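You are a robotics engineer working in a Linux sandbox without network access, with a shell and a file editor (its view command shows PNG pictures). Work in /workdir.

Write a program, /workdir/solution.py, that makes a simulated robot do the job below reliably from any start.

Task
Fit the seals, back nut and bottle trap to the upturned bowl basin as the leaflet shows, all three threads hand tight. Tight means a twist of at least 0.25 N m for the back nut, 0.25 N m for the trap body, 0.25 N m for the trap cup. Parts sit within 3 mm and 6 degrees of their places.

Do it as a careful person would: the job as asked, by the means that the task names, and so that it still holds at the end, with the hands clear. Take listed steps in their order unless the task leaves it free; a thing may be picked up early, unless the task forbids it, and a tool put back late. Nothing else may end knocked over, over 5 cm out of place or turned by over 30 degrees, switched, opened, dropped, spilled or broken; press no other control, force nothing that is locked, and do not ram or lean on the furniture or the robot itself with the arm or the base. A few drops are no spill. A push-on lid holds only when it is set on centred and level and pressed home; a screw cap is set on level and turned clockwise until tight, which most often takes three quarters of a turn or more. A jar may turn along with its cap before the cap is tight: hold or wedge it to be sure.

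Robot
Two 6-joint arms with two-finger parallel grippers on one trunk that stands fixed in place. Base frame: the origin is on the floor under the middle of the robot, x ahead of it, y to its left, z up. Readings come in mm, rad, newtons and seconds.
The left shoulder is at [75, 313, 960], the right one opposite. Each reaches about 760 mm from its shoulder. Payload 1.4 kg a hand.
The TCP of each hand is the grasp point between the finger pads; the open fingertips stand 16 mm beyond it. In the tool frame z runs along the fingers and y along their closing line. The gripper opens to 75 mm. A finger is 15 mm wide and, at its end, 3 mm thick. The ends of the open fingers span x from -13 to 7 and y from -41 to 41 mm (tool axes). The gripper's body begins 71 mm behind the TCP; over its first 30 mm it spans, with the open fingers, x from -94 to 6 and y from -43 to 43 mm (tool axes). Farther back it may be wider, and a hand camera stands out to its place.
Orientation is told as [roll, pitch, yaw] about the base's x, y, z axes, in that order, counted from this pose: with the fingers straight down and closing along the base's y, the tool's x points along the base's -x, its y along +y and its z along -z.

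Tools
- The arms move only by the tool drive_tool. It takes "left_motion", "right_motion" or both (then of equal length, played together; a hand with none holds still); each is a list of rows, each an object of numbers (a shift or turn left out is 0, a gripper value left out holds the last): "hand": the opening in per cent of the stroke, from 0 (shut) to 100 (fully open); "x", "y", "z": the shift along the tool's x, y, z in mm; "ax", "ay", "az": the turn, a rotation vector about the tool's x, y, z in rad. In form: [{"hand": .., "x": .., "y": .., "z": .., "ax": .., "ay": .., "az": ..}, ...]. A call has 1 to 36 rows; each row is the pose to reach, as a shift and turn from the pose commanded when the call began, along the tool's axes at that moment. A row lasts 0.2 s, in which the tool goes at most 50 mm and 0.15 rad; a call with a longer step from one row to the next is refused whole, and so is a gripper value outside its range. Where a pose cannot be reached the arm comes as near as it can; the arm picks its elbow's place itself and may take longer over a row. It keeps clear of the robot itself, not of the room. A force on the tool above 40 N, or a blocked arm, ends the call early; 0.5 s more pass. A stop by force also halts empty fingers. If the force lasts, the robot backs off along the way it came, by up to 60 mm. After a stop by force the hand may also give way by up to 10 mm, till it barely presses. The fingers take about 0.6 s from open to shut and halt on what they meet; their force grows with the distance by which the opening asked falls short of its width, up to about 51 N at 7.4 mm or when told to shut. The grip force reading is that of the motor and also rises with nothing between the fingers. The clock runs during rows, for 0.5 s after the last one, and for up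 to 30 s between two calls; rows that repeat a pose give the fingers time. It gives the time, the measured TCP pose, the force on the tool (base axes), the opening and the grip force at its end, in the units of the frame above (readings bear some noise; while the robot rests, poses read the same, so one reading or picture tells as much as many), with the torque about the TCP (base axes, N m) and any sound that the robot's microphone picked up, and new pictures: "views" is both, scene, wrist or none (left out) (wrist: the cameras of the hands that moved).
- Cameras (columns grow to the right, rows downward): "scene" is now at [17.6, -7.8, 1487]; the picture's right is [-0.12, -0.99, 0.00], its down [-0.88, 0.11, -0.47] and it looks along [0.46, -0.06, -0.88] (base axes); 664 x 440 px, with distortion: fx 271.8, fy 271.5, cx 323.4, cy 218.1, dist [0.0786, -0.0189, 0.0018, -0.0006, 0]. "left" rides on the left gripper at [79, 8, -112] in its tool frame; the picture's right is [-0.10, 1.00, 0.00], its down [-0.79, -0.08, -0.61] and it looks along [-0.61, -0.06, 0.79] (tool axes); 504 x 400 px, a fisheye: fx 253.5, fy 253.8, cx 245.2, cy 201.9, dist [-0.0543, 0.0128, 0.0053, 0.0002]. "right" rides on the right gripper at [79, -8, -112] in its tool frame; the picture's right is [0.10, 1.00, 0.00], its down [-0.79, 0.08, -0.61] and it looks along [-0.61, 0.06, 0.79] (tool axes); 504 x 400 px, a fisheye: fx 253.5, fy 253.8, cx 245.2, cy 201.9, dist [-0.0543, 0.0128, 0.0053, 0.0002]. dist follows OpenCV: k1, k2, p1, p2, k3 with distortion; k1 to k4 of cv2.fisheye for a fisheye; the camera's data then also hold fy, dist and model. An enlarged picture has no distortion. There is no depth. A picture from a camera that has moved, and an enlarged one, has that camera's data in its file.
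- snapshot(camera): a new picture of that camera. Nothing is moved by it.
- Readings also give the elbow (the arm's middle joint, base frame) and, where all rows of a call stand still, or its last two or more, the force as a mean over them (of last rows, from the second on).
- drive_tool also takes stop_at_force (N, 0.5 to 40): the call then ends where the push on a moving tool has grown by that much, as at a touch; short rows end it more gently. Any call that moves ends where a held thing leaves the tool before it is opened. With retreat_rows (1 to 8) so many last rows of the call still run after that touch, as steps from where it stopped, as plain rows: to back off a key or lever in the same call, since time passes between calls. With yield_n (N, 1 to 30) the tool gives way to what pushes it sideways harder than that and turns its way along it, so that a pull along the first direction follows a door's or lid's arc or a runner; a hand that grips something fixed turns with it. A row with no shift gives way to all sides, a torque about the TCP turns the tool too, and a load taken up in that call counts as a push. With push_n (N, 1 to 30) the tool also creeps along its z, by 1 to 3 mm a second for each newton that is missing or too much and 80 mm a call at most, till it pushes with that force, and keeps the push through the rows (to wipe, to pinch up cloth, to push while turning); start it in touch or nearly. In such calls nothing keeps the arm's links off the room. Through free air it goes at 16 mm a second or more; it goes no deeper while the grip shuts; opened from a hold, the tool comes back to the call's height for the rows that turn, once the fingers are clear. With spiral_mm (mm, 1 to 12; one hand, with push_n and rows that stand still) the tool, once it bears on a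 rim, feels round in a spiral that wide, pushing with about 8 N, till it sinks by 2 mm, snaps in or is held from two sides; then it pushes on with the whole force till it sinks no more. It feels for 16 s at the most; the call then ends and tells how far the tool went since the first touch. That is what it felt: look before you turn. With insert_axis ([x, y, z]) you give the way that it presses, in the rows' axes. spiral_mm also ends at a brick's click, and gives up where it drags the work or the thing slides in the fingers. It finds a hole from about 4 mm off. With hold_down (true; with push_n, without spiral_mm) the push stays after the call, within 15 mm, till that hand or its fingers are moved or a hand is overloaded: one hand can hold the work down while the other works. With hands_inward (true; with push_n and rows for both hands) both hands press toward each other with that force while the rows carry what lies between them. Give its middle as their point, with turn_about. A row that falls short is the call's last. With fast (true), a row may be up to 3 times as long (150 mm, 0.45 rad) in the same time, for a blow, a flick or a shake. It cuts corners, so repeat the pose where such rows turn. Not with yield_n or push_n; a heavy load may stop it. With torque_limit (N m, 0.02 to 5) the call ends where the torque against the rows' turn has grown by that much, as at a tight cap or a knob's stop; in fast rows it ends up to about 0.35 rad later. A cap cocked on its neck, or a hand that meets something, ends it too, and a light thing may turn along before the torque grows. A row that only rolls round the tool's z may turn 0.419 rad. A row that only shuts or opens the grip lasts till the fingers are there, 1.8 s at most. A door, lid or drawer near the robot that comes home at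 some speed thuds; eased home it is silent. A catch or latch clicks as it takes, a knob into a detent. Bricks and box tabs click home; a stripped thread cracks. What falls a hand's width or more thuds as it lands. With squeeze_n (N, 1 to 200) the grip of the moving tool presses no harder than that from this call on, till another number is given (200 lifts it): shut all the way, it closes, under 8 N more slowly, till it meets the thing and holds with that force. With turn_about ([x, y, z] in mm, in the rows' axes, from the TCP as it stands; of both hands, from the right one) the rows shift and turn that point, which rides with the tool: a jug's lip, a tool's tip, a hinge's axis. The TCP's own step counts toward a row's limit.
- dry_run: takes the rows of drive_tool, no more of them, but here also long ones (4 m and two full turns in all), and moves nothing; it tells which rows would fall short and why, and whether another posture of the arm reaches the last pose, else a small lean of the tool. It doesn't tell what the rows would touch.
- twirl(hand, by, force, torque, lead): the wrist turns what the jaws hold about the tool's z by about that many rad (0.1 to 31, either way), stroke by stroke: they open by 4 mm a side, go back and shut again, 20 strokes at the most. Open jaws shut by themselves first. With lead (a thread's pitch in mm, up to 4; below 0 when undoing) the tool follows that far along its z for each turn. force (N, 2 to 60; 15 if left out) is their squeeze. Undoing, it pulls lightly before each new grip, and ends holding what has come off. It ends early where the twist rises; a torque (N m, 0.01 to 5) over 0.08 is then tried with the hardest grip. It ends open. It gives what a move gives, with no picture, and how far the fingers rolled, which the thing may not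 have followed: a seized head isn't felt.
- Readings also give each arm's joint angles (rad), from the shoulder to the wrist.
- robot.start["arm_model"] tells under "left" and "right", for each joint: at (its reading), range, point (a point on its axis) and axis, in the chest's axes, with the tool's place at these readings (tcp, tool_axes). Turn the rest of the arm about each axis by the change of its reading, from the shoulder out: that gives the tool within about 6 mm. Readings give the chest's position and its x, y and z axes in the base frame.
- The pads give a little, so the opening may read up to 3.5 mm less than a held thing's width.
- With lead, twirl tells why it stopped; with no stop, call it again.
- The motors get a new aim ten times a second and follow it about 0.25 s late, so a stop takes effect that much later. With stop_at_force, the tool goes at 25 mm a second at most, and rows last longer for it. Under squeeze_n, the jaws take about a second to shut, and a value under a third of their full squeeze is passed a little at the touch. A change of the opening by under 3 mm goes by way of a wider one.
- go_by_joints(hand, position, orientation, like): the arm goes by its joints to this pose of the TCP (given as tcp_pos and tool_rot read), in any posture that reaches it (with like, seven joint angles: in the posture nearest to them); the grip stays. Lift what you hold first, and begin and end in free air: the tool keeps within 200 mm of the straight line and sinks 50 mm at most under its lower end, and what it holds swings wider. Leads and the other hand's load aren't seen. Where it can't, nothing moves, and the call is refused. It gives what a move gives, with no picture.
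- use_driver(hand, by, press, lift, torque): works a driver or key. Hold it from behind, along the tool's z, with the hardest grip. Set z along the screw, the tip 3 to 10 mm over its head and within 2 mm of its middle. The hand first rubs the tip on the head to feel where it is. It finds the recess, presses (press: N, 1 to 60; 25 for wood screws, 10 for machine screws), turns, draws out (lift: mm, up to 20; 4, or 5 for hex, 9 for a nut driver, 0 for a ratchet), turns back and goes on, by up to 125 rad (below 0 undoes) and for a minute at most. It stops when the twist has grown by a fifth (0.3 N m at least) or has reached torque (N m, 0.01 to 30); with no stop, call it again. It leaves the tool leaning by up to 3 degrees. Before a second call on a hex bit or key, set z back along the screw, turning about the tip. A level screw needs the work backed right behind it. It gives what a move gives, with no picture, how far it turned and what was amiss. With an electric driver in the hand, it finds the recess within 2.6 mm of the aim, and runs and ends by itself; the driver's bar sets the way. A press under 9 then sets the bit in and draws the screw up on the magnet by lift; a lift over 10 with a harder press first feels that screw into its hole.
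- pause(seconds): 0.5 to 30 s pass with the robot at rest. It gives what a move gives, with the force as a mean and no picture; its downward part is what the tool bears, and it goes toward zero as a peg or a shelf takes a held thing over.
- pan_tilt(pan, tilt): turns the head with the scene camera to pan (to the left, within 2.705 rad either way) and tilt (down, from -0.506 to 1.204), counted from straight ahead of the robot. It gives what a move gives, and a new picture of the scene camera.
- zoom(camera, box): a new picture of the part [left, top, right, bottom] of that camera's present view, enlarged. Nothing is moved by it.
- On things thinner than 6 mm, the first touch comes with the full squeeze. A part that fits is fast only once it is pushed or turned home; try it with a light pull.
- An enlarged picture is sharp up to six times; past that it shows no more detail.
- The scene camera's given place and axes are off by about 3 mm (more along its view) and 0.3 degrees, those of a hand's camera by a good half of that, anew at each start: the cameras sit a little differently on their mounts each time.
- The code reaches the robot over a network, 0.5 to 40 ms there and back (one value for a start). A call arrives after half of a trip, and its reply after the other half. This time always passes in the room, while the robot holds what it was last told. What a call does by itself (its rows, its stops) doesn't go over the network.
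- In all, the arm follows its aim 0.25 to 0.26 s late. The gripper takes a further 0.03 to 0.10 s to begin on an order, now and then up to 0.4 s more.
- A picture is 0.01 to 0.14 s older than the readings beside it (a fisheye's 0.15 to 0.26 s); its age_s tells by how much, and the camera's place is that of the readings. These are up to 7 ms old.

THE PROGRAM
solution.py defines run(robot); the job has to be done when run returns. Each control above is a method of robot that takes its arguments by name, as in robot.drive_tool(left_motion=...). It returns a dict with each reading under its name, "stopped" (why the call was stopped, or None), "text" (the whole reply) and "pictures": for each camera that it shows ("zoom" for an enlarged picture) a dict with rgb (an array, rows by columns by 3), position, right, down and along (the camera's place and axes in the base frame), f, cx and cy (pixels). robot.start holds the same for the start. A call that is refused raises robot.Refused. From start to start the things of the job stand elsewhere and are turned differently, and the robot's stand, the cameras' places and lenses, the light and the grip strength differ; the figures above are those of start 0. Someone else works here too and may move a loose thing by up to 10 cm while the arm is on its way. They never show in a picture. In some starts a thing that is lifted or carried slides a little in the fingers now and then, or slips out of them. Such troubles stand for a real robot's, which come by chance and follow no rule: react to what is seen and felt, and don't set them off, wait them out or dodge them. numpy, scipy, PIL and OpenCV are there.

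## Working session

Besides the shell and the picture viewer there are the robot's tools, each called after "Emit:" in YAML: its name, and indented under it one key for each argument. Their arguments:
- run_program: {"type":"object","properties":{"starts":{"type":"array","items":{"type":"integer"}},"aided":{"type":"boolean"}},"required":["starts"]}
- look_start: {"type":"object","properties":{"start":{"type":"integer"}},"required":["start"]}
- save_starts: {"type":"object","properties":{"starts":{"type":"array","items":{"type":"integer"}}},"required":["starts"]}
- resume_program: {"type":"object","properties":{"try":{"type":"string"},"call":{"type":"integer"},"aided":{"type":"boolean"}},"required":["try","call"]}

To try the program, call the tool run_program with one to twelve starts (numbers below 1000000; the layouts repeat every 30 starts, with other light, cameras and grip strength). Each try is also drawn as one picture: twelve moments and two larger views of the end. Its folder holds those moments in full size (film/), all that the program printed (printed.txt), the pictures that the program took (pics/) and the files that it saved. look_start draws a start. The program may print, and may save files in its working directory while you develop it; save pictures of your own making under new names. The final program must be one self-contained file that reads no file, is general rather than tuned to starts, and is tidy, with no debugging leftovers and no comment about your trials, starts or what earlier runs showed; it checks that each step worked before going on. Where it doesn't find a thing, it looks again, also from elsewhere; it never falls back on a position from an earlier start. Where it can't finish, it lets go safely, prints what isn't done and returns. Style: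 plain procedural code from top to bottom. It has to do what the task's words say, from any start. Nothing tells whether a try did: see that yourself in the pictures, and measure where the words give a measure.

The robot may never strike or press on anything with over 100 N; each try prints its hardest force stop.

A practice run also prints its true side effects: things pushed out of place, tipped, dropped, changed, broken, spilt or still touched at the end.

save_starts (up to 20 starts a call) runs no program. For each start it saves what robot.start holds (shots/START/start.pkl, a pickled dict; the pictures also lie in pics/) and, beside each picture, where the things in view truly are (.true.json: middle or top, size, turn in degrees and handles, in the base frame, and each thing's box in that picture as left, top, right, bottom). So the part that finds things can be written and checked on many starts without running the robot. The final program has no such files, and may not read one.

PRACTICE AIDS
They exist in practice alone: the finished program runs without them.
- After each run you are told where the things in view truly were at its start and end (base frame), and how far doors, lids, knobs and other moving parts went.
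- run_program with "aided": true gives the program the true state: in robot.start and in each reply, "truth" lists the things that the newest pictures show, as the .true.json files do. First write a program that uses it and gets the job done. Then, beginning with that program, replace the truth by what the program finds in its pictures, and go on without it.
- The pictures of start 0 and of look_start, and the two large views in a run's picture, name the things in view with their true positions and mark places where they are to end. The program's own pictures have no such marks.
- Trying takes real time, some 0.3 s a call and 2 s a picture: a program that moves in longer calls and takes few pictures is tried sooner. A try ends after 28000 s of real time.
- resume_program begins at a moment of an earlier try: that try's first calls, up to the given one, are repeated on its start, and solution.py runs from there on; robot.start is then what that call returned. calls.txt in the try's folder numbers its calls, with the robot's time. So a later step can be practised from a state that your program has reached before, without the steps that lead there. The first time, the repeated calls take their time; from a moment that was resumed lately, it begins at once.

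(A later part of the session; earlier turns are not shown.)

Emit:
run_program:
  starts: [1020,1021,1022,1023,1024,1025,1026,1027,1028,1029,1030,1031]

```text
start 1020: the program ran to its end; ended at 1306 s after 702 calls; force stops 0; side effects: none; picture: runs/037_start1020/film.png
truly, at the start (base frame, mm): thick seal middle [587.0, 323.0, 729.0], turned 126.0 degrees; slip washer middle [470.0, 298.0, 742.0], turned -93.0 degrees; stepped washer middle [465.0, 223.0, 745.0], turned -93.0 degrees; dip tube middle [515.0, -248.0, 756.0], turned 88.0 degrees; cup seal middle [461.0, 148.0, 742.0], turned -93.0 degrees; back nut middle [639.0, 197.0, 731.0], turned 86.0 degrees; trap body middle [376.0, -239.0, 758.0], turned -27.0 degrees; trap cup middle [466.0, -437.0, 751.0], turned 5.0 degrees; washer board middle [465.0, 223.0, 732.0], turned -93.0 degrees; bowl basin middle [535.0, -50.0, 782.0], turned -90.0 degrees
truly, at the end (base frame, mm): thick seal middle [534.0, -51.0, 803.0], turned 86.0 degrees; slip washer middle [535.0, -51.0, 810.0], turned -78.0 degrees; stepped washer middle [534.0, -50.0, 837.0], turned -73.0 degrees; dip tube middle [535.0, -51.0, 892.0], turned 106.0 degrees; cup seal middle [535.0, -50.0, 883.0], turned -108.0 degrees; back nut middle [535.0, -50.0, 818.0], turned 41.0 degrees; trap body middle [537.0, -44.0, 864.0], turned -18.0 degrees; trap cup middle [535.0, -50.0, 911.0], turned 44.0 degrees
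The back nut is down, at a twist of 0.49 N m.
The trap body is down, at a twist of 0.55 N m.
Trouble at the step fit (cup seal): it won't go onto the stack.
The trap cup is down, at a twist of 0.52 N m.
All parts are seen in their seats, and all three threads were felt to be tight.

start 1021: the program ran to its end; ended at 1162 s after 621 calls; force stops 0; side effects: none; picture: runs/037_start1021/film.png
truly, at the start (base frame, mm): thick seal middle [693.0, 251.0, 729.0], turned 141.0 degrees; slip washer middle [438.0, 249.0, 742.0], turned -80.0 degrees; stepped washer middle [451.0, 175.0, 745.0], turned -80.0 degrees; dip tube middle [648.0, -455.0, 756.0], turned -11.0 degrees; cup seal middle [464.0, 102.0, 742.0], turned -80.0 degrees; back nut middle [355.0, -138.0, 731.0], turned -86.0 degrees; trap body middle [461.0, -448.0, 758.0], turned 115.0 degrees; trap cup middle [578.0, -390.0, 751.0], turned -117.0 degrees; washer board middle [451.0, 175.0, 732.0], turned -80.0 degrees
truly, at the end (base frame, mm): thick seal middle [535.0, -151.0, 803.0], turned 101.0 degrees; slip washer middle [535.0, -151.0, 810.0], turned -86.0 degrees; stepped washer middle [534.0, -151.0, 837.0], turned -120.0 degrees; dip tube middle [535.0, -151.0, 892.0], turned 17.0 degrees; cup seal middle [534.0, -151.0, 883.0], turned -118.0 degrees; back nut middle [535.0, -150.0, 818.0], turned -17.0 degrees; trap body middle [531.0, -155.0, 864.0], turned 143.0 degrees; trap cup middle [535.0, -150.0, 911.0], turned -94.0 degrees
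Trouble at the step fit (back nut): it isn't where it lay.
The back nut is down, at a twist of 0.44 N m.
The trap body is down, at a twist of 0.78 N m.
Trouble at the step fit (trap cup): stopped in row 8 (right hand): the held thing left the tool; the commanded pose is now the measured one.
The trap cup is down, at a twist of 0.80 N m.
All parts are seen in their seats, and all three threads were felt to be tight.

start 1022: the program ran to its end; ended at 1149 s after 586 calls; force stops 0; side effects: none; picture: runs/037_start1022/film.png
truly, at the start (base frame, mm): thick seal middle [550.0, 207.0, 729.0], turned 109.0 degrees; slip washer middle [435.0, 193.0, 742.0], turned -96.0 degrees; stepped washer middle [427.0, 118.0, 745.0], turned -96.0 degrees; dip tube middle [491.0, -416.0, 756.0], turned -31.0 degrees; cup seal middle [419.0, 43.0, 742.0], turned -96.0 degrees; back nut middle [597.0, 13.0, 731.0], turned -120.0 degrees; trap body middle [488.0, -611.0, 758.0], turned 56.0 degrees; trap cup middle [751.0, -444.0, 751.0], turned 53.0 degrees; washer board middle [427.0, 118.0, 732.0], turned -96.0 degrees
truly, at the end (base frame, mm): thick seal middle [535.0, -200.0, 803.0], turned 39.0 degrees; slip washer middle [534.0, -200.0, 810.0], turned -136.0 degrees; stepped washer middle [535.0, -200.0, 837.0], turned -136.0 degrees; dip tube middle [535.0, -201.0, 892.0], turned -2.0 degrees; cup seal middle [534.0, -200.0, 883.0], turned -127.0 degrees; back nut middle [535.0, -200.0, 818.0], turned -148.0 degrees; trap body middle [529.0, -201.0, 864.0], turned 97.0 degrees; trap cup middle [535.0, -200.0, 911.0], turned 64.0 degrees
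Trouble at the step fit (thick seal): it isn't where it lay.
The back nut is down, at a twist of 0.60 N m.
The trap body is down, at a twist of 0.65 N m.
The trap cup is down, at a twist of 0.47 N m.
All parts are seen in their seats, and all three threads were felt to be tight.

start 1023: the program ran to its end; ended at 1156 s after 616 calls; force stops 0; side effects: none; picture: runs/037_start1023/film.png
truly, at the start (base frame, mm): thick seal middle [363.0, 267.0, 729.0], turned 111.0 degrees; slip washer middle [493.0, 230.0, 742.0], turned -90.0 degrees; stepped washer middle [493.0, 155.0, 745.0], turned -90.0 degrees; dip tube middle [531.0, -361.0, 756.0], turned -78.0 degrees; cup seal middle [492.0, 80.0, 742.0], turned -90.0 degrees; back nut middle [623.0, 81.0, 731.0], turned -108.0 degrees; trap body middle [607.0, -295.0, 758.0], turned -173.0 degrees; trap cup middle [463.0, -281.0, 751.0], turned 127.0 degrees; bowl basin middle [535.0, -100.0, 782.0], turned -90.0 degrees; washer board middle [493.0, 155.0, 732.0], turned -90.0 degrees
truly, at the end (base frame, mm): thick seal middle [534.0, -101.0, 803.0], turned 73.0 degrees; slip washer middle [534.0, -101.0, 810.0], turned -82.0 degrees; stepped washer middle [534.0, -100.0, 837.0], turned -121.0 degrees; dip tube middle [535.0, -100.0, 892.0], turned -50.0 degrees; cup seal middle [535.0, -100.0, 883.0], turned -117.0 degrees; back nut middle [535.0, -100.0, 818.0], turned -140.0 degrees; trap body middle [536.0, -106.0, 864.0], turned -162.0 degrees; trap cup middle [535.0, -100.0, 911.0], turned 141.0 degrees
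Trouble at the step fit (thick seal): it isn't where it lay.
The back nut is down, at a twist of 0.77 N m.
The trap body is down, at a twist of 0.67 N m.
The trap cup is down, at a twist of 0.46 N m.
All parts are seen in their seats, and all three threads were felt to be tight.

start 1024: the program ran to its end; ended at 1189 s after 653 calls; force stops 0; side effects: none; picture: runs/037_start1024/film.png
truly, at the start (base frame, mm): thick seal middle [613.0, 222.0, 729.0], turned 76.0 degrees; slip washer middle [390.0, 255.0, 742.0], turned -53.0 degrees; stepped washer middle [436.0, 195.0, 745.0], turned -53.0 degrees; dip tube middle [546.0, -258.0, 756.0], turned 0.0 degrees; cup seal middle [481.0, 136.0, 742.0], turned -53.0 degrees; back nut middle [632.0, 125.0, 731.0], turned -50.0 degrees; trap body middle [484.0, -354.0, 758.0], turned -1.0 degrees; trap cup middle [350.0, -338.0, 751.0], turned 154.0 degrees; bowl basin middle [535.0, -100.0, 782.0], turned -90.0 degrees; washer board middle [436.0, 195.0, 732.0], turned -53.0 degrees
truly, at the end (base frame, mm): thick seal middle [535.0, -101.0, 803.0], turned 54.0 degrees; slip washer middle [534.0, -101.0, 810.0], turned -85.0 degrees; stepped washer middle [536.0, -100.0, 837.0], turned -72.0 degrees; dip tube middle [534.0, -101.0, 892.0], turned -40.0 degrees; cup seal middle [535.0, -101.0, 883.0], turned -36.0 degrees; back nut middle [535.0, -100.0, 818.0], turned -79.0 degrees; trap body middle [532.0, -94.0, 864.0], turned 24.0 degrees; trap cup middle [535.0, -100.0, 911.0], turned -175.0 degrees
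Trouble at the step fit (back nut): it isn't where it lay.
The back nut is down, at a twist of 0.48 N m.
The trap body is down, at a twist of 0.68 N m.
The trap cup is down, at a twist of 0.44 N m.
All parts are seen in their seats, and all three threads were felt to be tight.

start 1025: the program ran to its end; ended at 1144 s after 612 calls; force stops 0; side effects: none; picture: runs/037_start1025/film.png
truly, at the start (base frame, mm): thick seal middle [631.0, 121.0, 729.0], turned -105.0 degrees; slip washer middle [482.0, 308.0, 742.0], turned -106.0 degrees; stepped washer middle [462.0, 235.0, 745.0], turned -106.0 degrees; dip tube middle [426.0, -409.0, 756.0], turned -120.0 degrees; cup seal middle [442.0, 163.0, 742.0], turned -106.0 degrees; back nut middle [695.0, 235.0, 731.0], turned -53.0 degrees; trap body middle [527.0, -301.0, 758.0], turned -174.0 degrees; trap cup middle [393.0, -306.0, 751.0], turned 68.0 degrees; bowl basin middle [535.0, -100.0, 782.0], turned -90.0 degrees; washer board middle [462.0, 235.0, 732.0], turned -106.0 degrees
truly, at the end (base frame, mm): thick seal middle [534.0, -101.0, 803.0], turned -96.0 degrees; slip washer middle [534.0, -101.0, 810.0], turned -83.0 degrees; stepped washer middle [534.0, -99.0, 837.0], turned 173.0 degrees; dip tube middle [535.0, -101.0, 892.0], turned -83.0 degrees; cup seal middle [534.0, -101.0, 883.0], turned -128.0 degrees; back nut middle [535.0, -100.0, 818.0], turned -79.0 degrees; trap body middle [537.0, -106.0, 864.0], turned -160.0 degrees; trap cup middle [535.0, -100.0, 911.0], turned 77.0 degrees; washer board middle [462.0, 235.0, 732.0], turned -106.0 degrees
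The back nut is down, at a twist of 0.59 N m.
The trap body is down, at a twist of 0.48 N m.
The trap cup is down, at a twist of 0.48 N m.
All parts are seen in their seats, and all three threads were felt to be tight.

start 1026: the program ran to its end; ended at 1264 s after 663 calls; force stops 0; side effects: none; picture: runs/037_start1026/film.png
truly, at the start (base frame, mm): thick seal middle [647.0, 118.0, 729.0], turned 129.0 degrees; slip washer middle [467.0, 194.0, 742.0], turned -93.0 degrees; stepped washer middle [463.0, 119.0, 745.0], turned -93.0 degrees; dip tube middle [437.0, -342.0, 756.0], turned -98.0 degrees; cup seal middle [459.0, 45.0, 742.0], turned -93.0 degrees; back nut middle [562.0, 218.0, 731.0], turned 82.0 degrees; trap body middle [428.0, -545.0, 758.0], turned -10.0 degrees; trap cup middle [678.0, -361.0, 751.0], turned 64.0 degrees; bowl basin middle [585.0, -150.0, 782.0], turned -90.0 degrees; washer board middle [463.0, 119.0, 732.0], turned -93.0 degrees
truly, at the end (base frame, mm): thick seal middle [584.0, -151.0, 803.0], turned 108.0 degrees; slip washer middle [584.0, -150.0, 810.0], turned -125.0 degrees; stepped washer middle [584.0, -150.0, 837.0], turned -125.0 degrees; dip tube middle [585.0, -150.0, 892.0], turned -70.0 degrees; cup seal middle [584.0, -150.0, 883.0], turned -117.0 degrees; back nut middle [584.0, -150.0, 818.0], turned 43.0 degrees; trap body middle [581.0, -145.0, 864.0], turned 27.0 degrees; trap cup middle [584.0, -150.0, 911.0], turned 88.0 degrees
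The back nut is down, at a twist of 0.55 N m.
The trap body is down, at a twist of 0.52 N m.
The trap cup is down, at a twist of 0.48 N m.
All parts are seen in their seats, and all three threads were felt to be tight.

start 1027: the program ran to its end; ended at 1213 s after 654 calls; force stops 0; side effects: none; picture: runs/037_start1027/film.png
truly, at the start (base frame, mm): thick seal middle [674.0, 319.0, 729.0], turned 10.0 degrees; slip washer middle [469.0, 308.0, 742.0], turned -86.0 degrees; stepped washer middle [473.0, 233.0, 745.0], turned -86.0 degrees; dip tube middle [364.0, -259.0, 756.0], turned 67.0 degrees; cup seal middle [478.0, 158.0, 742.0], turned -86.0 degrees; back nut middle [376.0, 229.0, 731.0], turned 11.0 degrees; trap body middle [578.0, -234.0, 758.0], turned 170.0 degrees; trap cup middle [571.0, -371.0, 751.0], turned -106.0 degrees; washer board middle [473.0, 233.0, 732.0], turned -86.0 degrees; bowl basin middle [535.0, -50.0, 782.0], turned -90.0 degrees
truly, at the end (base frame, mm): thick seal middle [535.0, -50.0, 803.0], turned -30.0 degrees; slip washer middle [535.0, -50.0, 810.0], turned -86.0 degrees; stepped washer middle [534.0, -51.0, 837.0], turned -79.0 degrees; dip tube middle [535.0, -50.0, 892.0], turned 84.0 degrees; cup seal middle [535.0, -50.0, 883.0], turned -108.0 degrees; back nut middle [535.0, -50.0, 818.0], turned -16.0 degrees; trap body middle [535.0, -56.0, 864.0], turned -180.0 degrees; trap cup middle [535.0, -50.0, 911.0], turned -76.0 degrees
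The back nut is down, at a twist of 0.47 N m.
The trap body is down, at a twist of 0.48 N m.
The trap cup is down, at a twist of 0.57 N m.
All parts are seen in their seats, and all three threads were felt to be tight.

start 1028: the program ran to its end; ended at 1372 s after 736 calls; force stops 0; side effects: none; picture: runs/037_start1028/film.png
truly, at the start (base frame, mm): thick seal middle [715.0, 174.0, 729.0], turned -74.0 degrees; slip washer middle [575.0, 309.0, 742.0], turned -103.0 degrees; stepped washer middle [558.0, 236.0, 745.0], turned -103.0 degrees; dip tube middle [438.0, -467.0, 756.0], turned 45.0 degrees; cup seal middle [541.0, 163.0, 742.0], turned -103.0 degrees; back nut middle [438.0, 223.0, 731.0], turned -127.0 degrees; trap body middle [479.0, -330.0, 758.0], turned 71.0 degrees; trap cup middle [621.0, -327.0, 751.0], turned -42.0 degrees
truly, at the end (base frame, mm): thick seal middle [584.0, -101.0, 803.0], turned -75.0 degrees; slip washer middle [585.0, -100.0, 810.0], turned -87.0 degrees; dip tube middle [586.0, -100.0, 892.0], turned 85.0 degrees; cup seal middle [584.0, -100.0, 883.0], turned -116.0 degrees; back nut middle [585.0, -100.0, 818.0], turned 160.0 degrees; trap body middle [579.0, -99.0, 864.0], turned 81.0 degrees; trap cup middle [585.0, -100.0, 911.0], turned -31.0 degrees
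Trouble at the step fit (thick seal): it isn't where it lay.
The back nut is down, at a twist of 0.59 N m.
The trap body is down, at a twist of 0.67 N m.
The trap cup is down, at a twist of 0.60 N m.
All parts are seen in their seats, and all three threads were felt to be tight.

start 1029: the program ran to its end; ended at 1092 s after 558 calls; force stops 0; side effects: none; picture: runs/037_start1029/film.png
truly, at the start (base frame, mm): thick seal middle [373.0, 169.0, 729.0], turned -126.0 degrees; slip washer middle [489.0, 153.0, 742.0], turned -89.0 degrees; stepped washer middle [491.0, 78.0, 745.0], turned -89.0 degrees; dip tube middle [507.0, -568.0, 756.0], turned 143.0 degrees; cup seal middle [492.0, 3.0, 742.0], turned -89.0 degrees; back nut middle [614.0, 79.0, 731.0], turned -143.0 degrees; trap body middle [355.0, -216.0, 758.0], turned 115.0 degrees; trap cup middle [578.0, -478.0, 751.0], turned -13.0 degrees; washer board middle [491.0, 78.0, 732.0], turned -89.0 degrees; bowl basin middle [535.0, -200.0, 782.0], turned -90.0 degrees
truly, at the end (base frame, mm): thick seal middle [535.0, -200.0, 803.0], turned -178.0 degrees; slip washer middle [534.0, -200.0, 810.0], turned -136.0 degrees; stepped washer middle [535.0, -201.0, 837.0], turned -129.0 degrees; dip tube middle [535.0, -201.0, 892.0], turned 179.0 degrees; cup seal middle [534.0, -200.0, 883.0], turned -129.0 degrees; back nut middle [535.0, -200.0, 818.0], turned -88.0 degrees; trap body middle [528.0, -201.0, 864.0], turned 95.0 degrees; trap cup middle [535.0, -200.0, 911.0], turned 5.0 degrees
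The back nut is down, at a twist of 0.55 N m.
The trap body is down, at a twist of 0.49 N m.
The trap cup is down, at a twist of 0.56 N m.
All parts are seen in their seats, and all three threads were felt to be tight.

start 1030: the program ran to its end; ended at 1157 s after 617 calls; force stops 0; side effects: none; picture: runs/037_start1030/film.png
truly, at the start (base frame, mm): thick seal middle [557.0, 237.0, 729.0], turned -32.0 degrees; slip washer middle [364.0, 186.0, 742.0], turned -84.0 degrees; stepped washer middle [372.0, 112.0, 745.0], turned -84.0 degrees; dip tube middle [566.0, -576.0, 756.0], turned -81.0 degrees; cup seal middle [380.0, 37.0, 742.0], turned -84.0 degrees; back nut middle [669.0, 86.0, 731.0], turned 125.0 degrees; trap body middle [541.0, -482.0, 758.0], turned 88.0 degrees; trap cup middle [637.0, -430.0, 751.0], turned 104.0 degrees; washer board middle [372.0, 112.0, 732.0], turned -84.0 degrees
truly, at the end (base frame, mm): thick seal middle [535.0, -150.0, 803.0], turned -64.0 degrees; slip washer middle [535.0, -151.0, 810.0], turned -125.0 degrees; stepped washer middle [534.0, -150.0, 837.0], turned -125.0 degrees; dip tube middle [536.0, -151.0, 892.0], turned -32.0 degrees; cup seal middle [534.0, -150.0, 883.0], turned -116.0 degrees; back nut middle [535.0, -150.0, 818.0], turned 102.0 degrees; trap body middle [529.0, -153.0, 864.0], turned 118.0 degrees; trap cup middle [535.0, -150.0, 911.0], turned 125.0 degrees
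The back nut is down, at a twist of 0.61 N m.
The trap body is down, at a twist of 0.63 N m.
The trap cup is down, at a twist of 0.48 N m.
All parts are seen in their seats, and all three threads were felt to be tight.

start 1031: the program ran to its end; ended at 1156 s after 605 calls; force stops 0; side effects: none; picture: runs/037_start1031/film.png
truly, at the start (base frame, mm): thick seal middle [541.0, 290.0, 729.0], turned 5.0 degrees; slip washer middle [423.0, 129.0, 742.0], turned -84.0 degrees; stepped washer middle [430.0, 54.0, 745.0], turned -84.0 degrees; dip tube middle [459.0, -481.0, 756.0], turned 158.0 degrees; cup seal middle [437.0, -20.0, 742.0], turned -84.0 degrees; back nut middle [677.0, 207.0, 731.0], turned 101.0 degrees; trap body middle [524.0, -373.0, 758.0], turned -111.0 degrees; trap cup middle [622.0, -389.0, 751.0], turned 131.0 degrees; bowl basin middle [535.0, -200.0, 782.0], turned -90.0 degrees; washer board middle [430.0, 54.0, 732.0], turned -84.0 degrees
truly, at the end (base frame, mm): thick seal middle [535.0, -200.0, 803.0], turned -36.0 degrees; slip washer middle [534.0, -200.0, 810.0], turned -136.0 degrees; stepped washer middle [534.0, -200.0, 837.0], turned -136.0 degrees; dip tube middle [534.0, -201.0, 892.0], turned -173.0 degrees; cup seal middle [535.0, -200.0, 883.0], turned -127.0 degrees; back nut middle [535.0, -200.0, 818.0], turned 31.0 degrees; trap body middle [540.0, -203.0, 864.0], turned -121.0 degrees; trap cup middle [535.0, -200.0, 911.0], turned 141.0 degrees
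The back nut is down, at a twist of 0.56 N m.
The trap body is down, at a twist of 0.70 N m.
The trap cup is down, at a twist of 0.58 N m.
All parts are seen in their seats, and all three threads were felt to be tight.
```

```bash
ls /workdir/runs | tail -3; ls /workdir/runs/*start1020
```

```text
037_start1029
037_start1030
037_start1031
calls.txt
film
film.png
pics
printed.txt
solution.py
```

```bash
cd /workdir; md5sum solution.py; wc -l solution.py; ls runs | grep 037
```

```text
16e20e609f5b9ccddf0b411da73a1922  solution.py
1712 solution.py
037_start1020
037_start1021
037_start1022
037_start1023
037_start1024
037_start1025
037_start1026
037_start1027
037_start1028
037_start1029
037_start1030
037_start1031
```

View /workdir/runs/037_start1020/film.png

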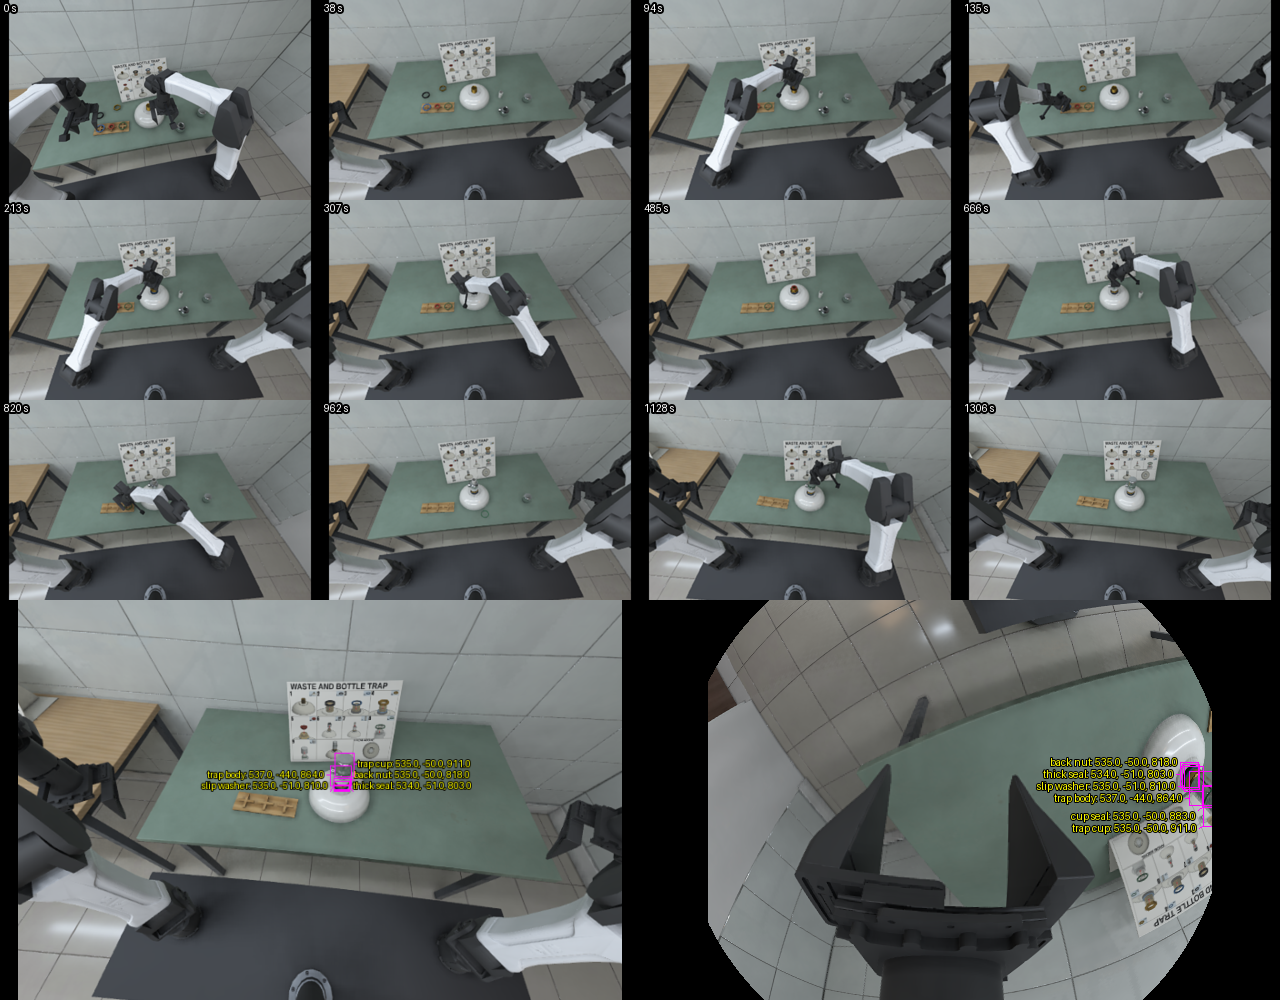

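Emit:
run_program:
  starts: [1032,1033,1034,1035,1036,1037,1038,1039,1040,1041,1042,1043]

```text
start 1032: the program ran to its end; ended at 1213 s after 654 calls; force stops 0; side effects: none; picture: runs/038_start1032/film.png
truly, at the start (base frame, mm): thick seal middle [370.0, 80.0, 729.0], turned -21.0 degrees; slip washer middle [487.0, 300.0, 742.0], turned -85.0 degrees; stepped washer middle [493.0, 225.0, 745.0], turned -85.0 degrees; dip tube middle [497.0, -279.0, 756.0], turned 85.0 degrees; cup seal middle [499.0, 151.0, 742.0], turned -85.0 degrees; back nut middle [384.0, 177.0, 731.0], turned 134.0 degrees; trap body middle [453.0, -368.0, 758.0], turned 40.0 degrees; trap cup middle [483.0, -482.0, 751.0], turned -38.0 degrees; bowl basin middle [535.0, -100.0, 782.0], turned -90.0 degrees; washer board middle [493.0, 225.0, 732.0], turned -85.0 degrees
truly, at the end (base frame, mm): thick seal middle [534.0, -101.0, 803.0], turned -52.0 degrees; slip washer middle [535.0, -101.0, 810.0], turned -87.0 degrees; stepped washer middle [534.0, -100.0, 837.0], turned -78.0 degrees; dip tube middle [535.0, -100.0, 892.0], turned 100.0 degrees; cup seal middle [534.0, -100.0, 883.0], turned -119.0 degrees; back nut middle [534.0, -100.0, 818.0], turned 102.0 degrees; trap body middle [529.0, -97.0, 864.0], turned 60.0 degrees; trap cup middle [534.0, -100.0, 911.0], turned -10.0 degrees
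The back nut is down, at a twist of 0.57 N m.
The trap body is down, at a twist of 0.46 N m.
The trap cup is down, at a twist of 0.53 N m.
All parts are seen in their seats, and all three threads were felt to be tight.

start 1033: the program ran to its end; ended at 1558 s after 867 calls; force stops 0; side effects: none; picture: runs/038_start1033/film.png
truly, at the start (base frame, mm): thick seal middle [502.0, 477.0, 729.0], turned -97.0 degrees; slip washer middle [617.0, 346.0, 742.0], turned -123.0 degrees; stepped washer middle [576.0, 283.0, 745.0], turned -123.0 degrees; dip tube middle [483.0, -125.0, 756.0], turned -80.0 degrees; cup seal middle [535.0, 220.0, 742.0], turned -123.0 degrees; back nut middle [749.0, 221.0, 731.0], turned -75.0 degrees; trap body middle [548.0, -247.0, 758.0], turned 109.0 degrees; trap cup middle [699.0, -193.0, 751.0], turned 17.0 degrees
truly, at the end (base frame, mm): thick seal middle [633.0, 0.0, 803.0], turned -148.0 degrees; slip washer middle [632.0, 0.0, 810.0], turned -176.0 degrees; dip tube middle [633.0, 1.0, 892.0], turned -75.0 degrees; cup seal middle [632.0, 1.0, 883.0], turned -165.0 degrees; back nut middle [633.0, 0.0, 818.0], turned -68.0 degrees; trap body middle [628.0, -3.0, 864.0], turned 120.0 degrees; trap cup middle [633.0, 0.0, 911.0], turned 33.0 degrees
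The back nut is down, at a twist of 0.58 N m.
The trap body is down, at a twist of 0.56 N m.
The trap cup is down, at a twist of 0.42 N m.
All parts are seen in their seats, and all three threads were felt to be tight.

start 1034: the program ran to its end; ended at 1282 s after 701 calls; force stops 0; side effects: none; picture: runs/038_start1034/film.png
truly, at the start (base frame, mm): thick seal middle [515.0, 323.0, 729.0], turned -178.0 degrees; slip washer middle [558.0, 196.0, 742.0], turned -100.0 degrees; stepped washer middle [545.0, 122.0, 745.0], turned -100.0 degrees; dip tube middle [662.0, -445.0, 756.0], turned 115.0 degrees; cup seal middle [532.0, 48.0, 742.0], turned -100.0 degrees; back nut middle [711.0, 217.0, 731.0], turned 2.0 degrees; trap body middle [587.0, -355.0, 758.0], turned 115.0 degrees; trap cup middle [471.0, -381.0, 751.0], turned 179.0 degrees; bowl basin middle [585.0, -150.0, 782.0], turned -90.0 degrees; washer board middle [545.0, 122.0, 732.0], turned -100.0 degrees
truly, at the end (base frame, mm): thick seal middle [584.0, -151.0, 803.0], turned 151.0 degrees; slip washer middle [585.0, -150.0, 810.0], turned -88.0 degrees; stepped washer middle [585.0, -150.0, 837.0], turned -127.0 degrees; dip tube middle [586.0, -149.0, 892.0], turned 143.0 degrees; cup seal middle [585.0, -150.0, 883.0], turned -119.0 degrees; back nut middle [585.0, -150.0, 818.0], turned -18.0 degrees; trap body middle [581.0, -155.0, 864.0], turned 143.0 degrees; trap cup middle [585.0, -150.0, 911.0], turned -162.0 degrees
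The back nut is down, at a twist of 0.54 N m.
The trap body is down, at a twist of 0.54 N m.
The trap cup is down, at a twist of 0.54 N m.
All parts are seen in their seats, and all three threads were felt to be tight.

start 1035: the program ran to its end; ended at 1235 s after 672 calls; force stops 0; side effects: none; picture: runs/038_start1035/film.png
truly, at the start (base frame, mm): thick seal middle [678.0, 240.0, 729.0], turned -136.0 degrees; slip washer middle [399.0, 327.0, 742.0], turned -87.0 degrees; stepped washer middle [404.0, 252.0, 745.0], turned -87.0 degrees; dip tube middle [437.0, -289.0, 756.0], turned 164.0 degrees; cup seal middle [408.0, 177.0, 742.0], turned -87.0 degrees; back nut middle [564.0, 130.0, 731.0], turned 3.0 degrees; trap body middle [518.0, -420.0, 758.0], turned 37.0 degrees; trap cup middle [510.0, -279.0, 751.0], turned -100.0 degrees; washer board middle [404.0, 252.0, 732.0], turned -87.0 degrees; bowl basin middle [535.0, -50.0, 782.0], turned -90.0 degrees
truly, at the end (base frame, mm): thick seal middle [535.0, -49.0, 803.0], turned -167.0 degrees; slip washer middle [535.0, -50.0, 810.0], turned -87.0 degrees; stepped washer middle [535.0, -49.0, 837.0], turned -78.0 degrees; dip tube middle [536.0, -50.0, 892.0], turned -166.0 degrees; cup seal middle [535.0, -49.0, 883.0], turned -106.0 degrees; back nut middle [535.0, -50.0, 818.0], turned -19.0 degrees; trap body middle [529.0, -49.0, 864.0], turned 78.0 degrees; trap cup middle [535.0, -50.0, 911.0], turned -79.0 degrees; washer board middle [404.0, 252.0, 732.0], turned -87.0 degrees
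The back nut is down, at a twist of 0.68 N m.
The trap body is down, at a twist of 0.54 N m.
The trap cup is down, at a twist of 0.42 N m.
All parts are seen in their seats, and all three threads were felt to be tight.

start 1036: the program ran to its end; ended at 1200 s after 644 calls; force stops 0; side effects: none; picture: runs/038_start1036/film.png
truly, at the start (base frame, mm): thick seal middle [374.0, 315.0, 729.0], turned 14.0 degrees; slip washer middle [510.0, 317.0, 742.0], turned -71.0 degrees; stepped washer middle [534.0, 246.0, 745.0], turned -71.0 degrees; dip tube middle [517.0, -274.0, 756.0], turned 97.0 degrees; cup seal middle [558.0, 175.0, 742.0], turned -71.0 degrees; back nut middle [703.0, 130.0, 731.0], turned 137.0 degrees; trap body middle [437.0, -323.0, 758.0], turned 180.0 degrees; trap cup middle [365.0, -189.0, 751.0], turned -106.0 degrees; bowl basin middle [535.0, -100.0, 782.0], turned -90.0 degrees; washer board middle [534.0, 246.0, 732.0], turned -71.0 degrees
truly, at the end (base frame, mm): thick seal middle [534.0, -101.0, 803.0], turned 4.0 degrees; slip washer middle [534.0, -101.0, 810.0], turned -85.0 degrees; stepped washer middle [535.0, -100.0, 837.0], turned -73.0 degrees; dip tube middle [534.0, -101.0, 892.0], turned 116.0 degrees; cup seal middle [535.0, -99.0, 883.0], turned -88.0 degrees; back nut middle [535.0, -100.0, 818.0], turned 102.0 degrees; trap body middle [536.0, -106.0, 864.0], turned -169.0 degrees; trap cup middle [535.0, -100.0, 911.0], turned -105.0 degrees
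The back nut is down, at a twist of 0.44 N m.
The trap body is down, at a twist of 0.43 N m.
Trouble at the step fit (trap cup): it isn't where it lay.
The trap cup is down, at a twist of 0.46 N m.
All parts are seen in their seats, and all three threads were felt to be tight.

start 1037: the program ran to its end; ended at 1221 s after 648 calls; force stops 0; side effects: none; picture: runs/038_start1037/film.png
truly, at the start (base frame, mm): thick seal middle [763.0, 285.0, 729.0], turned 71.0 degrees; slip washer middle [465.0, 325.0, 742.0], turned -98.0 degrees; stepped washer middle [454.0, 251.0, 745.0], turned -98.0 degrees; dip tube middle [502.0, -290.0, 756.0], turned 68.0 degrees; cup seal middle [443.0, 177.0, 742.0], turned -98.0 degrees; back nut middle [590.0, 195.0, 731.0], turned -63.0 degrees; trap body middle [409.0, -413.0, 758.0], turned -105.0 degrees; trap cup middle [588.0, -274.0, 751.0], turned -66.0 degrees; washer board middle [454.0, 251.0, 732.0], turned -98.0 degrees
truly, at the end (base frame, mm): thick seal middle [535.0, -49.0, 803.0], turned 23.0 degrees; slip washer middle [535.0, -49.0, 810.0], turned -86.0 degrees; stepped washer middle [535.0, -49.0, 837.0], turned -81.0 degrees; dip tube middle [535.0, -51.0, 892.0], turned 98.0 degrees; cup seal middle [535.0, -49.0, 883.0], turned -107.0 degrees; back nut middle [535.0, -50.0, 818.0], turned -136.0 degrees; trap body middle [540.0, -47.0, 864.0], turned -65.0 degrees; trap cup middle [535.0, -50.0, 911.0], turned -45.0 degrees; washer board middle [454.0, 251.0, 732.0], turned -98.0 degrees
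The back nut is down, at a twist of 0.50 N m.
The trap body is down, at a twist of 0.62 N m.
The trap cup is down, at a twist of 0.52 N m.
All parts are seen in their seats, and all three threads were felt to be tight.

start 1038: the program ran to its end; ended at 1242 s after 673 calls; force stops 0; side effects: none; picture: runs/038_start1038/film.png
truly, at the start (base frame, mm): thick seal middle [359.0, 187.0, 729.0], turned -170.0 degrees; slip washer middle [470.0, 370.0, 742.0], turned -84.0 degrees; stepped washer middle [478.0, 296.0, 745.0], turned -84.0 degrees; dip tube middle [470.0, -193.0, 756.0], turned -174.0 degrees; cup seal middle [487.0, 221.0, 742.0], turned -84.0 degrees; back nut middle [630.0, 307.0, 731.0], turned 53.0 degrees; trap body middle [384.0, -227.0, 758.0], turned 65.0 degrees; trap cup middle [528.0, -313.0, 751.0], turned -117.0 degrees; bowl basin middle [535.0, 0.0, 782.0], turned -90.0 degrees; washer board middle [478.0, 296.0, 732.0], turned -84.0 degrees
truly, at the end (base frame, mm): thick seal middle [535.0, -1.0, 803.0], turned 179.0 degrees; slip washer middle [535.0, 0.0, 810.0], turned -77.0 degrees; dip tube middle [535.0, -1.0, 892.0], turned -155.0 degrees; cup seal middle [536.0, 0.0, 883.0], turned -77.0 degrees; back nut middle [535.0, 0.0, 818.0], turned -9.0 degrees; trap body middle [529.0, 2.0, 864.0], turned 75.0 degrees; trap cup middle [535.0, 0.0, 911.0], turned -96.0 degrees; washer board middle [478.0, 296.0, 732.0], turned -84.0 degrees
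The back nut is down, at a twist of 0.58 N m.
The trap body is down, at a twist of 0.63 N m.
Trouble at the step fit (trap cup): stopped in row 8 (right hand): the held thing left the tool; the commanded pose is now the measured one.
The trap cup is down, at a twist of 0.52 N m.
All parts are seen in their seats, and all three threads were felt to be tight.

start 1039: the program ran to its end; ended at 1175 s after 627 calls; force stops 0; side effects: none; picture: runs/038_start1039/film.png
truly, at the start (base frame, mm): thick seal middle [665.0, 129.0, 729.0], turned -163.0 degrees; slip washer middle [508.0, 212.0, 742.0], turned -96.0 degrees; stepped washer middle [501.0, 137.0, 745.0], turned -96.0 degrees; dip tube middle [654.0, -325.0, 756.0], turned -148.0 degrees; cup seal middle [494.0, 63.0, 742.0], turned -96.0 degrees; back nut middle [355.0, -16.0, 731.0], turned 150.0 degrees; trap body middle [546.0, -368.0, 758.0], turned -51.0 degrees; trap cup middle [594.0, -539.0, 751.0], turned -151.0 degrees
truly, at the end (base frame, mm): thick seal middle [535.0, -150.0, 803.0], turned -154.0 degrees; slip washer middle [535.0, -150.0, 810.0], turned -87.0 degrees; stepped washer middle [535.0, -150.0, 837.0], turned -126.0 degrees; dip tube middle [535.0, -151.0, 892.0], turned -129.0 degrees; cup seal middle [534.0, -150.0, 883.0], turned -117.0 degrees; back nut middle [534.0, -150.0, 818.0], turned 101.0 degrees; trap body middle [538.0, -145.0, 864.0], turned -34.0 degrees; trap cup middle [534.0, -150.0, 911.0], turned -113.0 degrees
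The back nut is down, at a twist of 0.65 N m.
The trap body is down, at a twist of 0.74 N m.
Trouble at the step fit (trap cup): stopped in row 8 (right hand): the held thing left the tool; the commanded pose is now the measured one.
Trouble at the step fit (trap cup): stopped in row 15 (right hand): the held thing left the tool; the commanded pose is now the measured one.
The trap cup is down, at a twist of 0.51 N m.
All parts are seen in their seats, and all three threads were felt to be tight.

start 1040: the program ran to its end; ended at 1178 s after 631 calls; force stops 0; side effects: none; picture: runs/038_start1040/film.png
truly, at the start (base frame, mm): thick seal middle [669.0, 122.0, 729.0], turned -80.0 degrees; slip washer middle [435.0, 290.0, 742.0], turned -81.0 degrees; stepped washer middle [446.0, 216.0, 745.0], turned -81.0 degrees; dip tube middle [379.0, -276.0, 756.0], turned 68.0 degrees; cup seal middle [457.0, 141.0, 742.0], turned -81.0 degrees; back nut middle [649.0, 346.0, 731.0], turned 22.0 degrees; trap body middle [383.0, -411.0, 758.0], turned 44.0 degrees; trap cup middle [468.0, -308.0, 751.0], turned -27.0 degrees; bowl basin middle [535.0, -50.0, 782.0], turned -90.0 degrees; washer board middle [446.0, 216.0, 732.0], turned -81.0 degrees
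truly, at the end (base frame, mm): thick seal middle [535.0, -50.0, 803.0], turned -101.0 degrees; slip washer middle [535.0, -50.0, 810.0], turned -86.0 degrees; stepped washer middle [534.0, -50.0, 837.0], turned -73.0 degrees; dip tube middle [534.0, -50.0, 892.0], turned 96.0 degrees; cup seal middle [534.0, -50.0, 883.0], turned -108.0 degrees; back nut middle [535.0, -50.0, 818.0], turned -18.0 degrees; trap body middle [528.0, -49.0, 864.0], turned 84.0 degrees; trap cup middle [535.0, -50.0, 911.0], turned -10.0 degrees
The back nut is down, at a twist of 0.55 N m.
The trap body is down, at a twist of 0.57 N m.
The trap cup is down, at a twist of 0.68 N m.
All parts are seen in their seats, and all three threads were felt to be tight.

start 1041: the program ran to its end; ended at 1190 s after 625 calls; force stops 0; side effects: none; picture: runs/038_start1041/film.png
truly, at the start (base frame, mm): thick seal middle [603.0, 182.0, 729.0], turned 122.0 degrees; slip washer middle [430.0, 307.0, 742.0], turned -77.0 degrees; stepped washer middle [447.0, 234.0, 745.0], turned -77.0 degrees; dip tube middle [419.0, -545.0, 756.0], turned -176.0 degrees; cup seal middle [464.0, 161.0, 742.0], turned -77.0 degrees; back nut middle [351.0, 32.0, 731.0], turned -84.0 degrees; trap body middle [560.0, -347.0, 758.0], turned 81.0 degrees; trap cup middle [389.0, -367.0, 751.0], turned -112.0 degrees; bowl basin middle [535.0, -100.0, 782.0], turned -90.0 degrees; washer board middle [447.0, 234.0, 732.0], turned -77.0 degrees
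truly, at the end (base frame, mm): thick seal middle [534.0, -101.0, 803.0], turned 122.0 degrees; slip washer middle [534.0, -101.0, 810.0], turned -85.0 degrees; stepped washer middle [535.0, -100.0, 837.0], turned -79.0 degrees; dip tube middle [535.0, -101.0, 892.0], turned -126.0 degrees; cup seal middle [534.0, -100.0, 883.0], turned -117.0 degrees; back nut middle [535.0, -100.0, 818.0], turned -137.0 degrees; trap body middle [528.0, -102.0, 864.0], turned 101.0 degrees; trap cup middle [535.0, -100.0, 911.0], turned -90.0 degrees; washer board middle [447.0, 234.0, 732.0], turned -77.0 degrees
The back nut is down, at a twist of 0.47 N m.
The trap body is down, at a twist of 0.58 N m.
The trap cup is down, at a twist of 0.48 N m.
All parts are seen in their seats, and all three threads were felt to be tight.

start 1042: the program ran to its end; ended at 1224 s after 668 calls; force stops 0; side effects: none; picture: runs/038_start1042/film.png
truly, at the start (base frame, mm): thick seal middle [606.0, 168.0, 729.0], turned -91.0 degrees; slip washer middle [420.0, 320.0, 742.0], turned -102.0 degrees; stepped washer middle [405.0, 247.0, 745.0], turned -102.0 degrees; dip tube middle [561.0, -263.0, 756.0], turned -142.0 degrees; cup seal middle [390.0, 173.0, 742.0], turned -102.0 degrees; back nut middle [529.0, 227.0, 731.0], turned -8.0 degrees; trap body middle [481.0, -237.0, 758.0], turned 171.0 degrees; trap cup middle [461.0, -462.0, 751.0], turned 143.0 degrees; washer board middle [405.0, 247.0, 732.0], turned -102.0 degrees; bowl basin middle [535.0, -50.0, 782.0], turned -90.0 degrees
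truly, at the end (base frame, mm): thick seal middle [535.0, -50.0, 803.0], turned -121.0 degrees; slip washer middle [536.0, -50.0, 810.0], turned -86.0 degrees; stepped washer middle [535.0, -50.0, 837.0], turned -180.0 degrees; dip tube middle [536.0, -51.0, 892.0], turned -114.0 degrees; cup seal middle [534.0, -51.0, 883.0], turned -108.0 degrees; back nut middle [535.0, -50.0, 818.0], turned -16.0 degrees; trap body middle [535.0, -57.0, 864.0], turned -179.0 degrees; trap cup middle [535.0, -50.0, 911.0], turned 180.0 degrees; washer board middle [405.0, 247.0, 732.0], turned -102.0 degrees
The back nut is down, at a twist of 0.45 N m.
The trap body is down, at a twist of 0.55 N m.
The trap cup is down, at a twist of 0.61 N m.
All parts are seen in their seats, and all three threads were felt to be tight.

start 1043: the program ran to its end; ended at 1147 s after 614 calls; force stops 0; side effects: none; picture: runs/038_start1043/film.png
truly, at the start (base frame, mm): thick seal middle [504.0, 275.0, 729.0], turned 87.0 degrees; slip washer middle [381.0, 273.0, 742.0], turned -93.0 degrees; stepped washer middle [377.0, 198.0, 745.0], turned -93.0 degrees; dip tube middle [545.0, -485.0, 756.0], turned -133.0 degrees; cup seal middle [373.0, 123.0, 742.0], turned -93.0 degrees; back nut middle [633.0, 174.0, 731.0], turned 158.0 degrees; trap body middle [462.0, -308.0, 758.0], turned -76.0 degrees; trap cup middle [626.0, -298.0, 751.0], turned -127.0 degrees; washer board middle [377.0, 198.0, 732.0], turned -93.0 degrees; bowl basin middle [535.0, -100.0, 782.0], turned -90.0 degrees
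truly, at the end (base frame, mm): thick seal middle [535.0, -100.0, 803.0], turned 62.0 degrees; slip washer middle [534.0, -101.0, 810.0], turned -85.0 degrees; stepped washer middle [534.0, -101.0, 837.0], turned -133.0 degrees; dip tube middle [535.0, -101.0, 892.0], turned -93.0 degrees; cup seal middle [534.0, -100.0, 883.0], turned -116.0 degrees; back nut middle [535.0, -100.0, 818.0], turned 100.0 degrees; trap body middle [540.0, -97.0, 864.0], turned -64.0 degrees; trap cup middle [535.0, -100.0, 911.0], turned -115.0 degrees; washer board middle [377.0, 198.0, 732.0], turned -93.0 degrees
Trouble at the step fit (thick seal): it isn't where it lay.
The back nut is down, at a twist of 0.70 N m.
The trap body is down, at a twist of 0.64 N m.
The trap cup is down, at a twist of 0.50 N m.
All parts are seen in their seats, and all three threads were felt to be tight.
```

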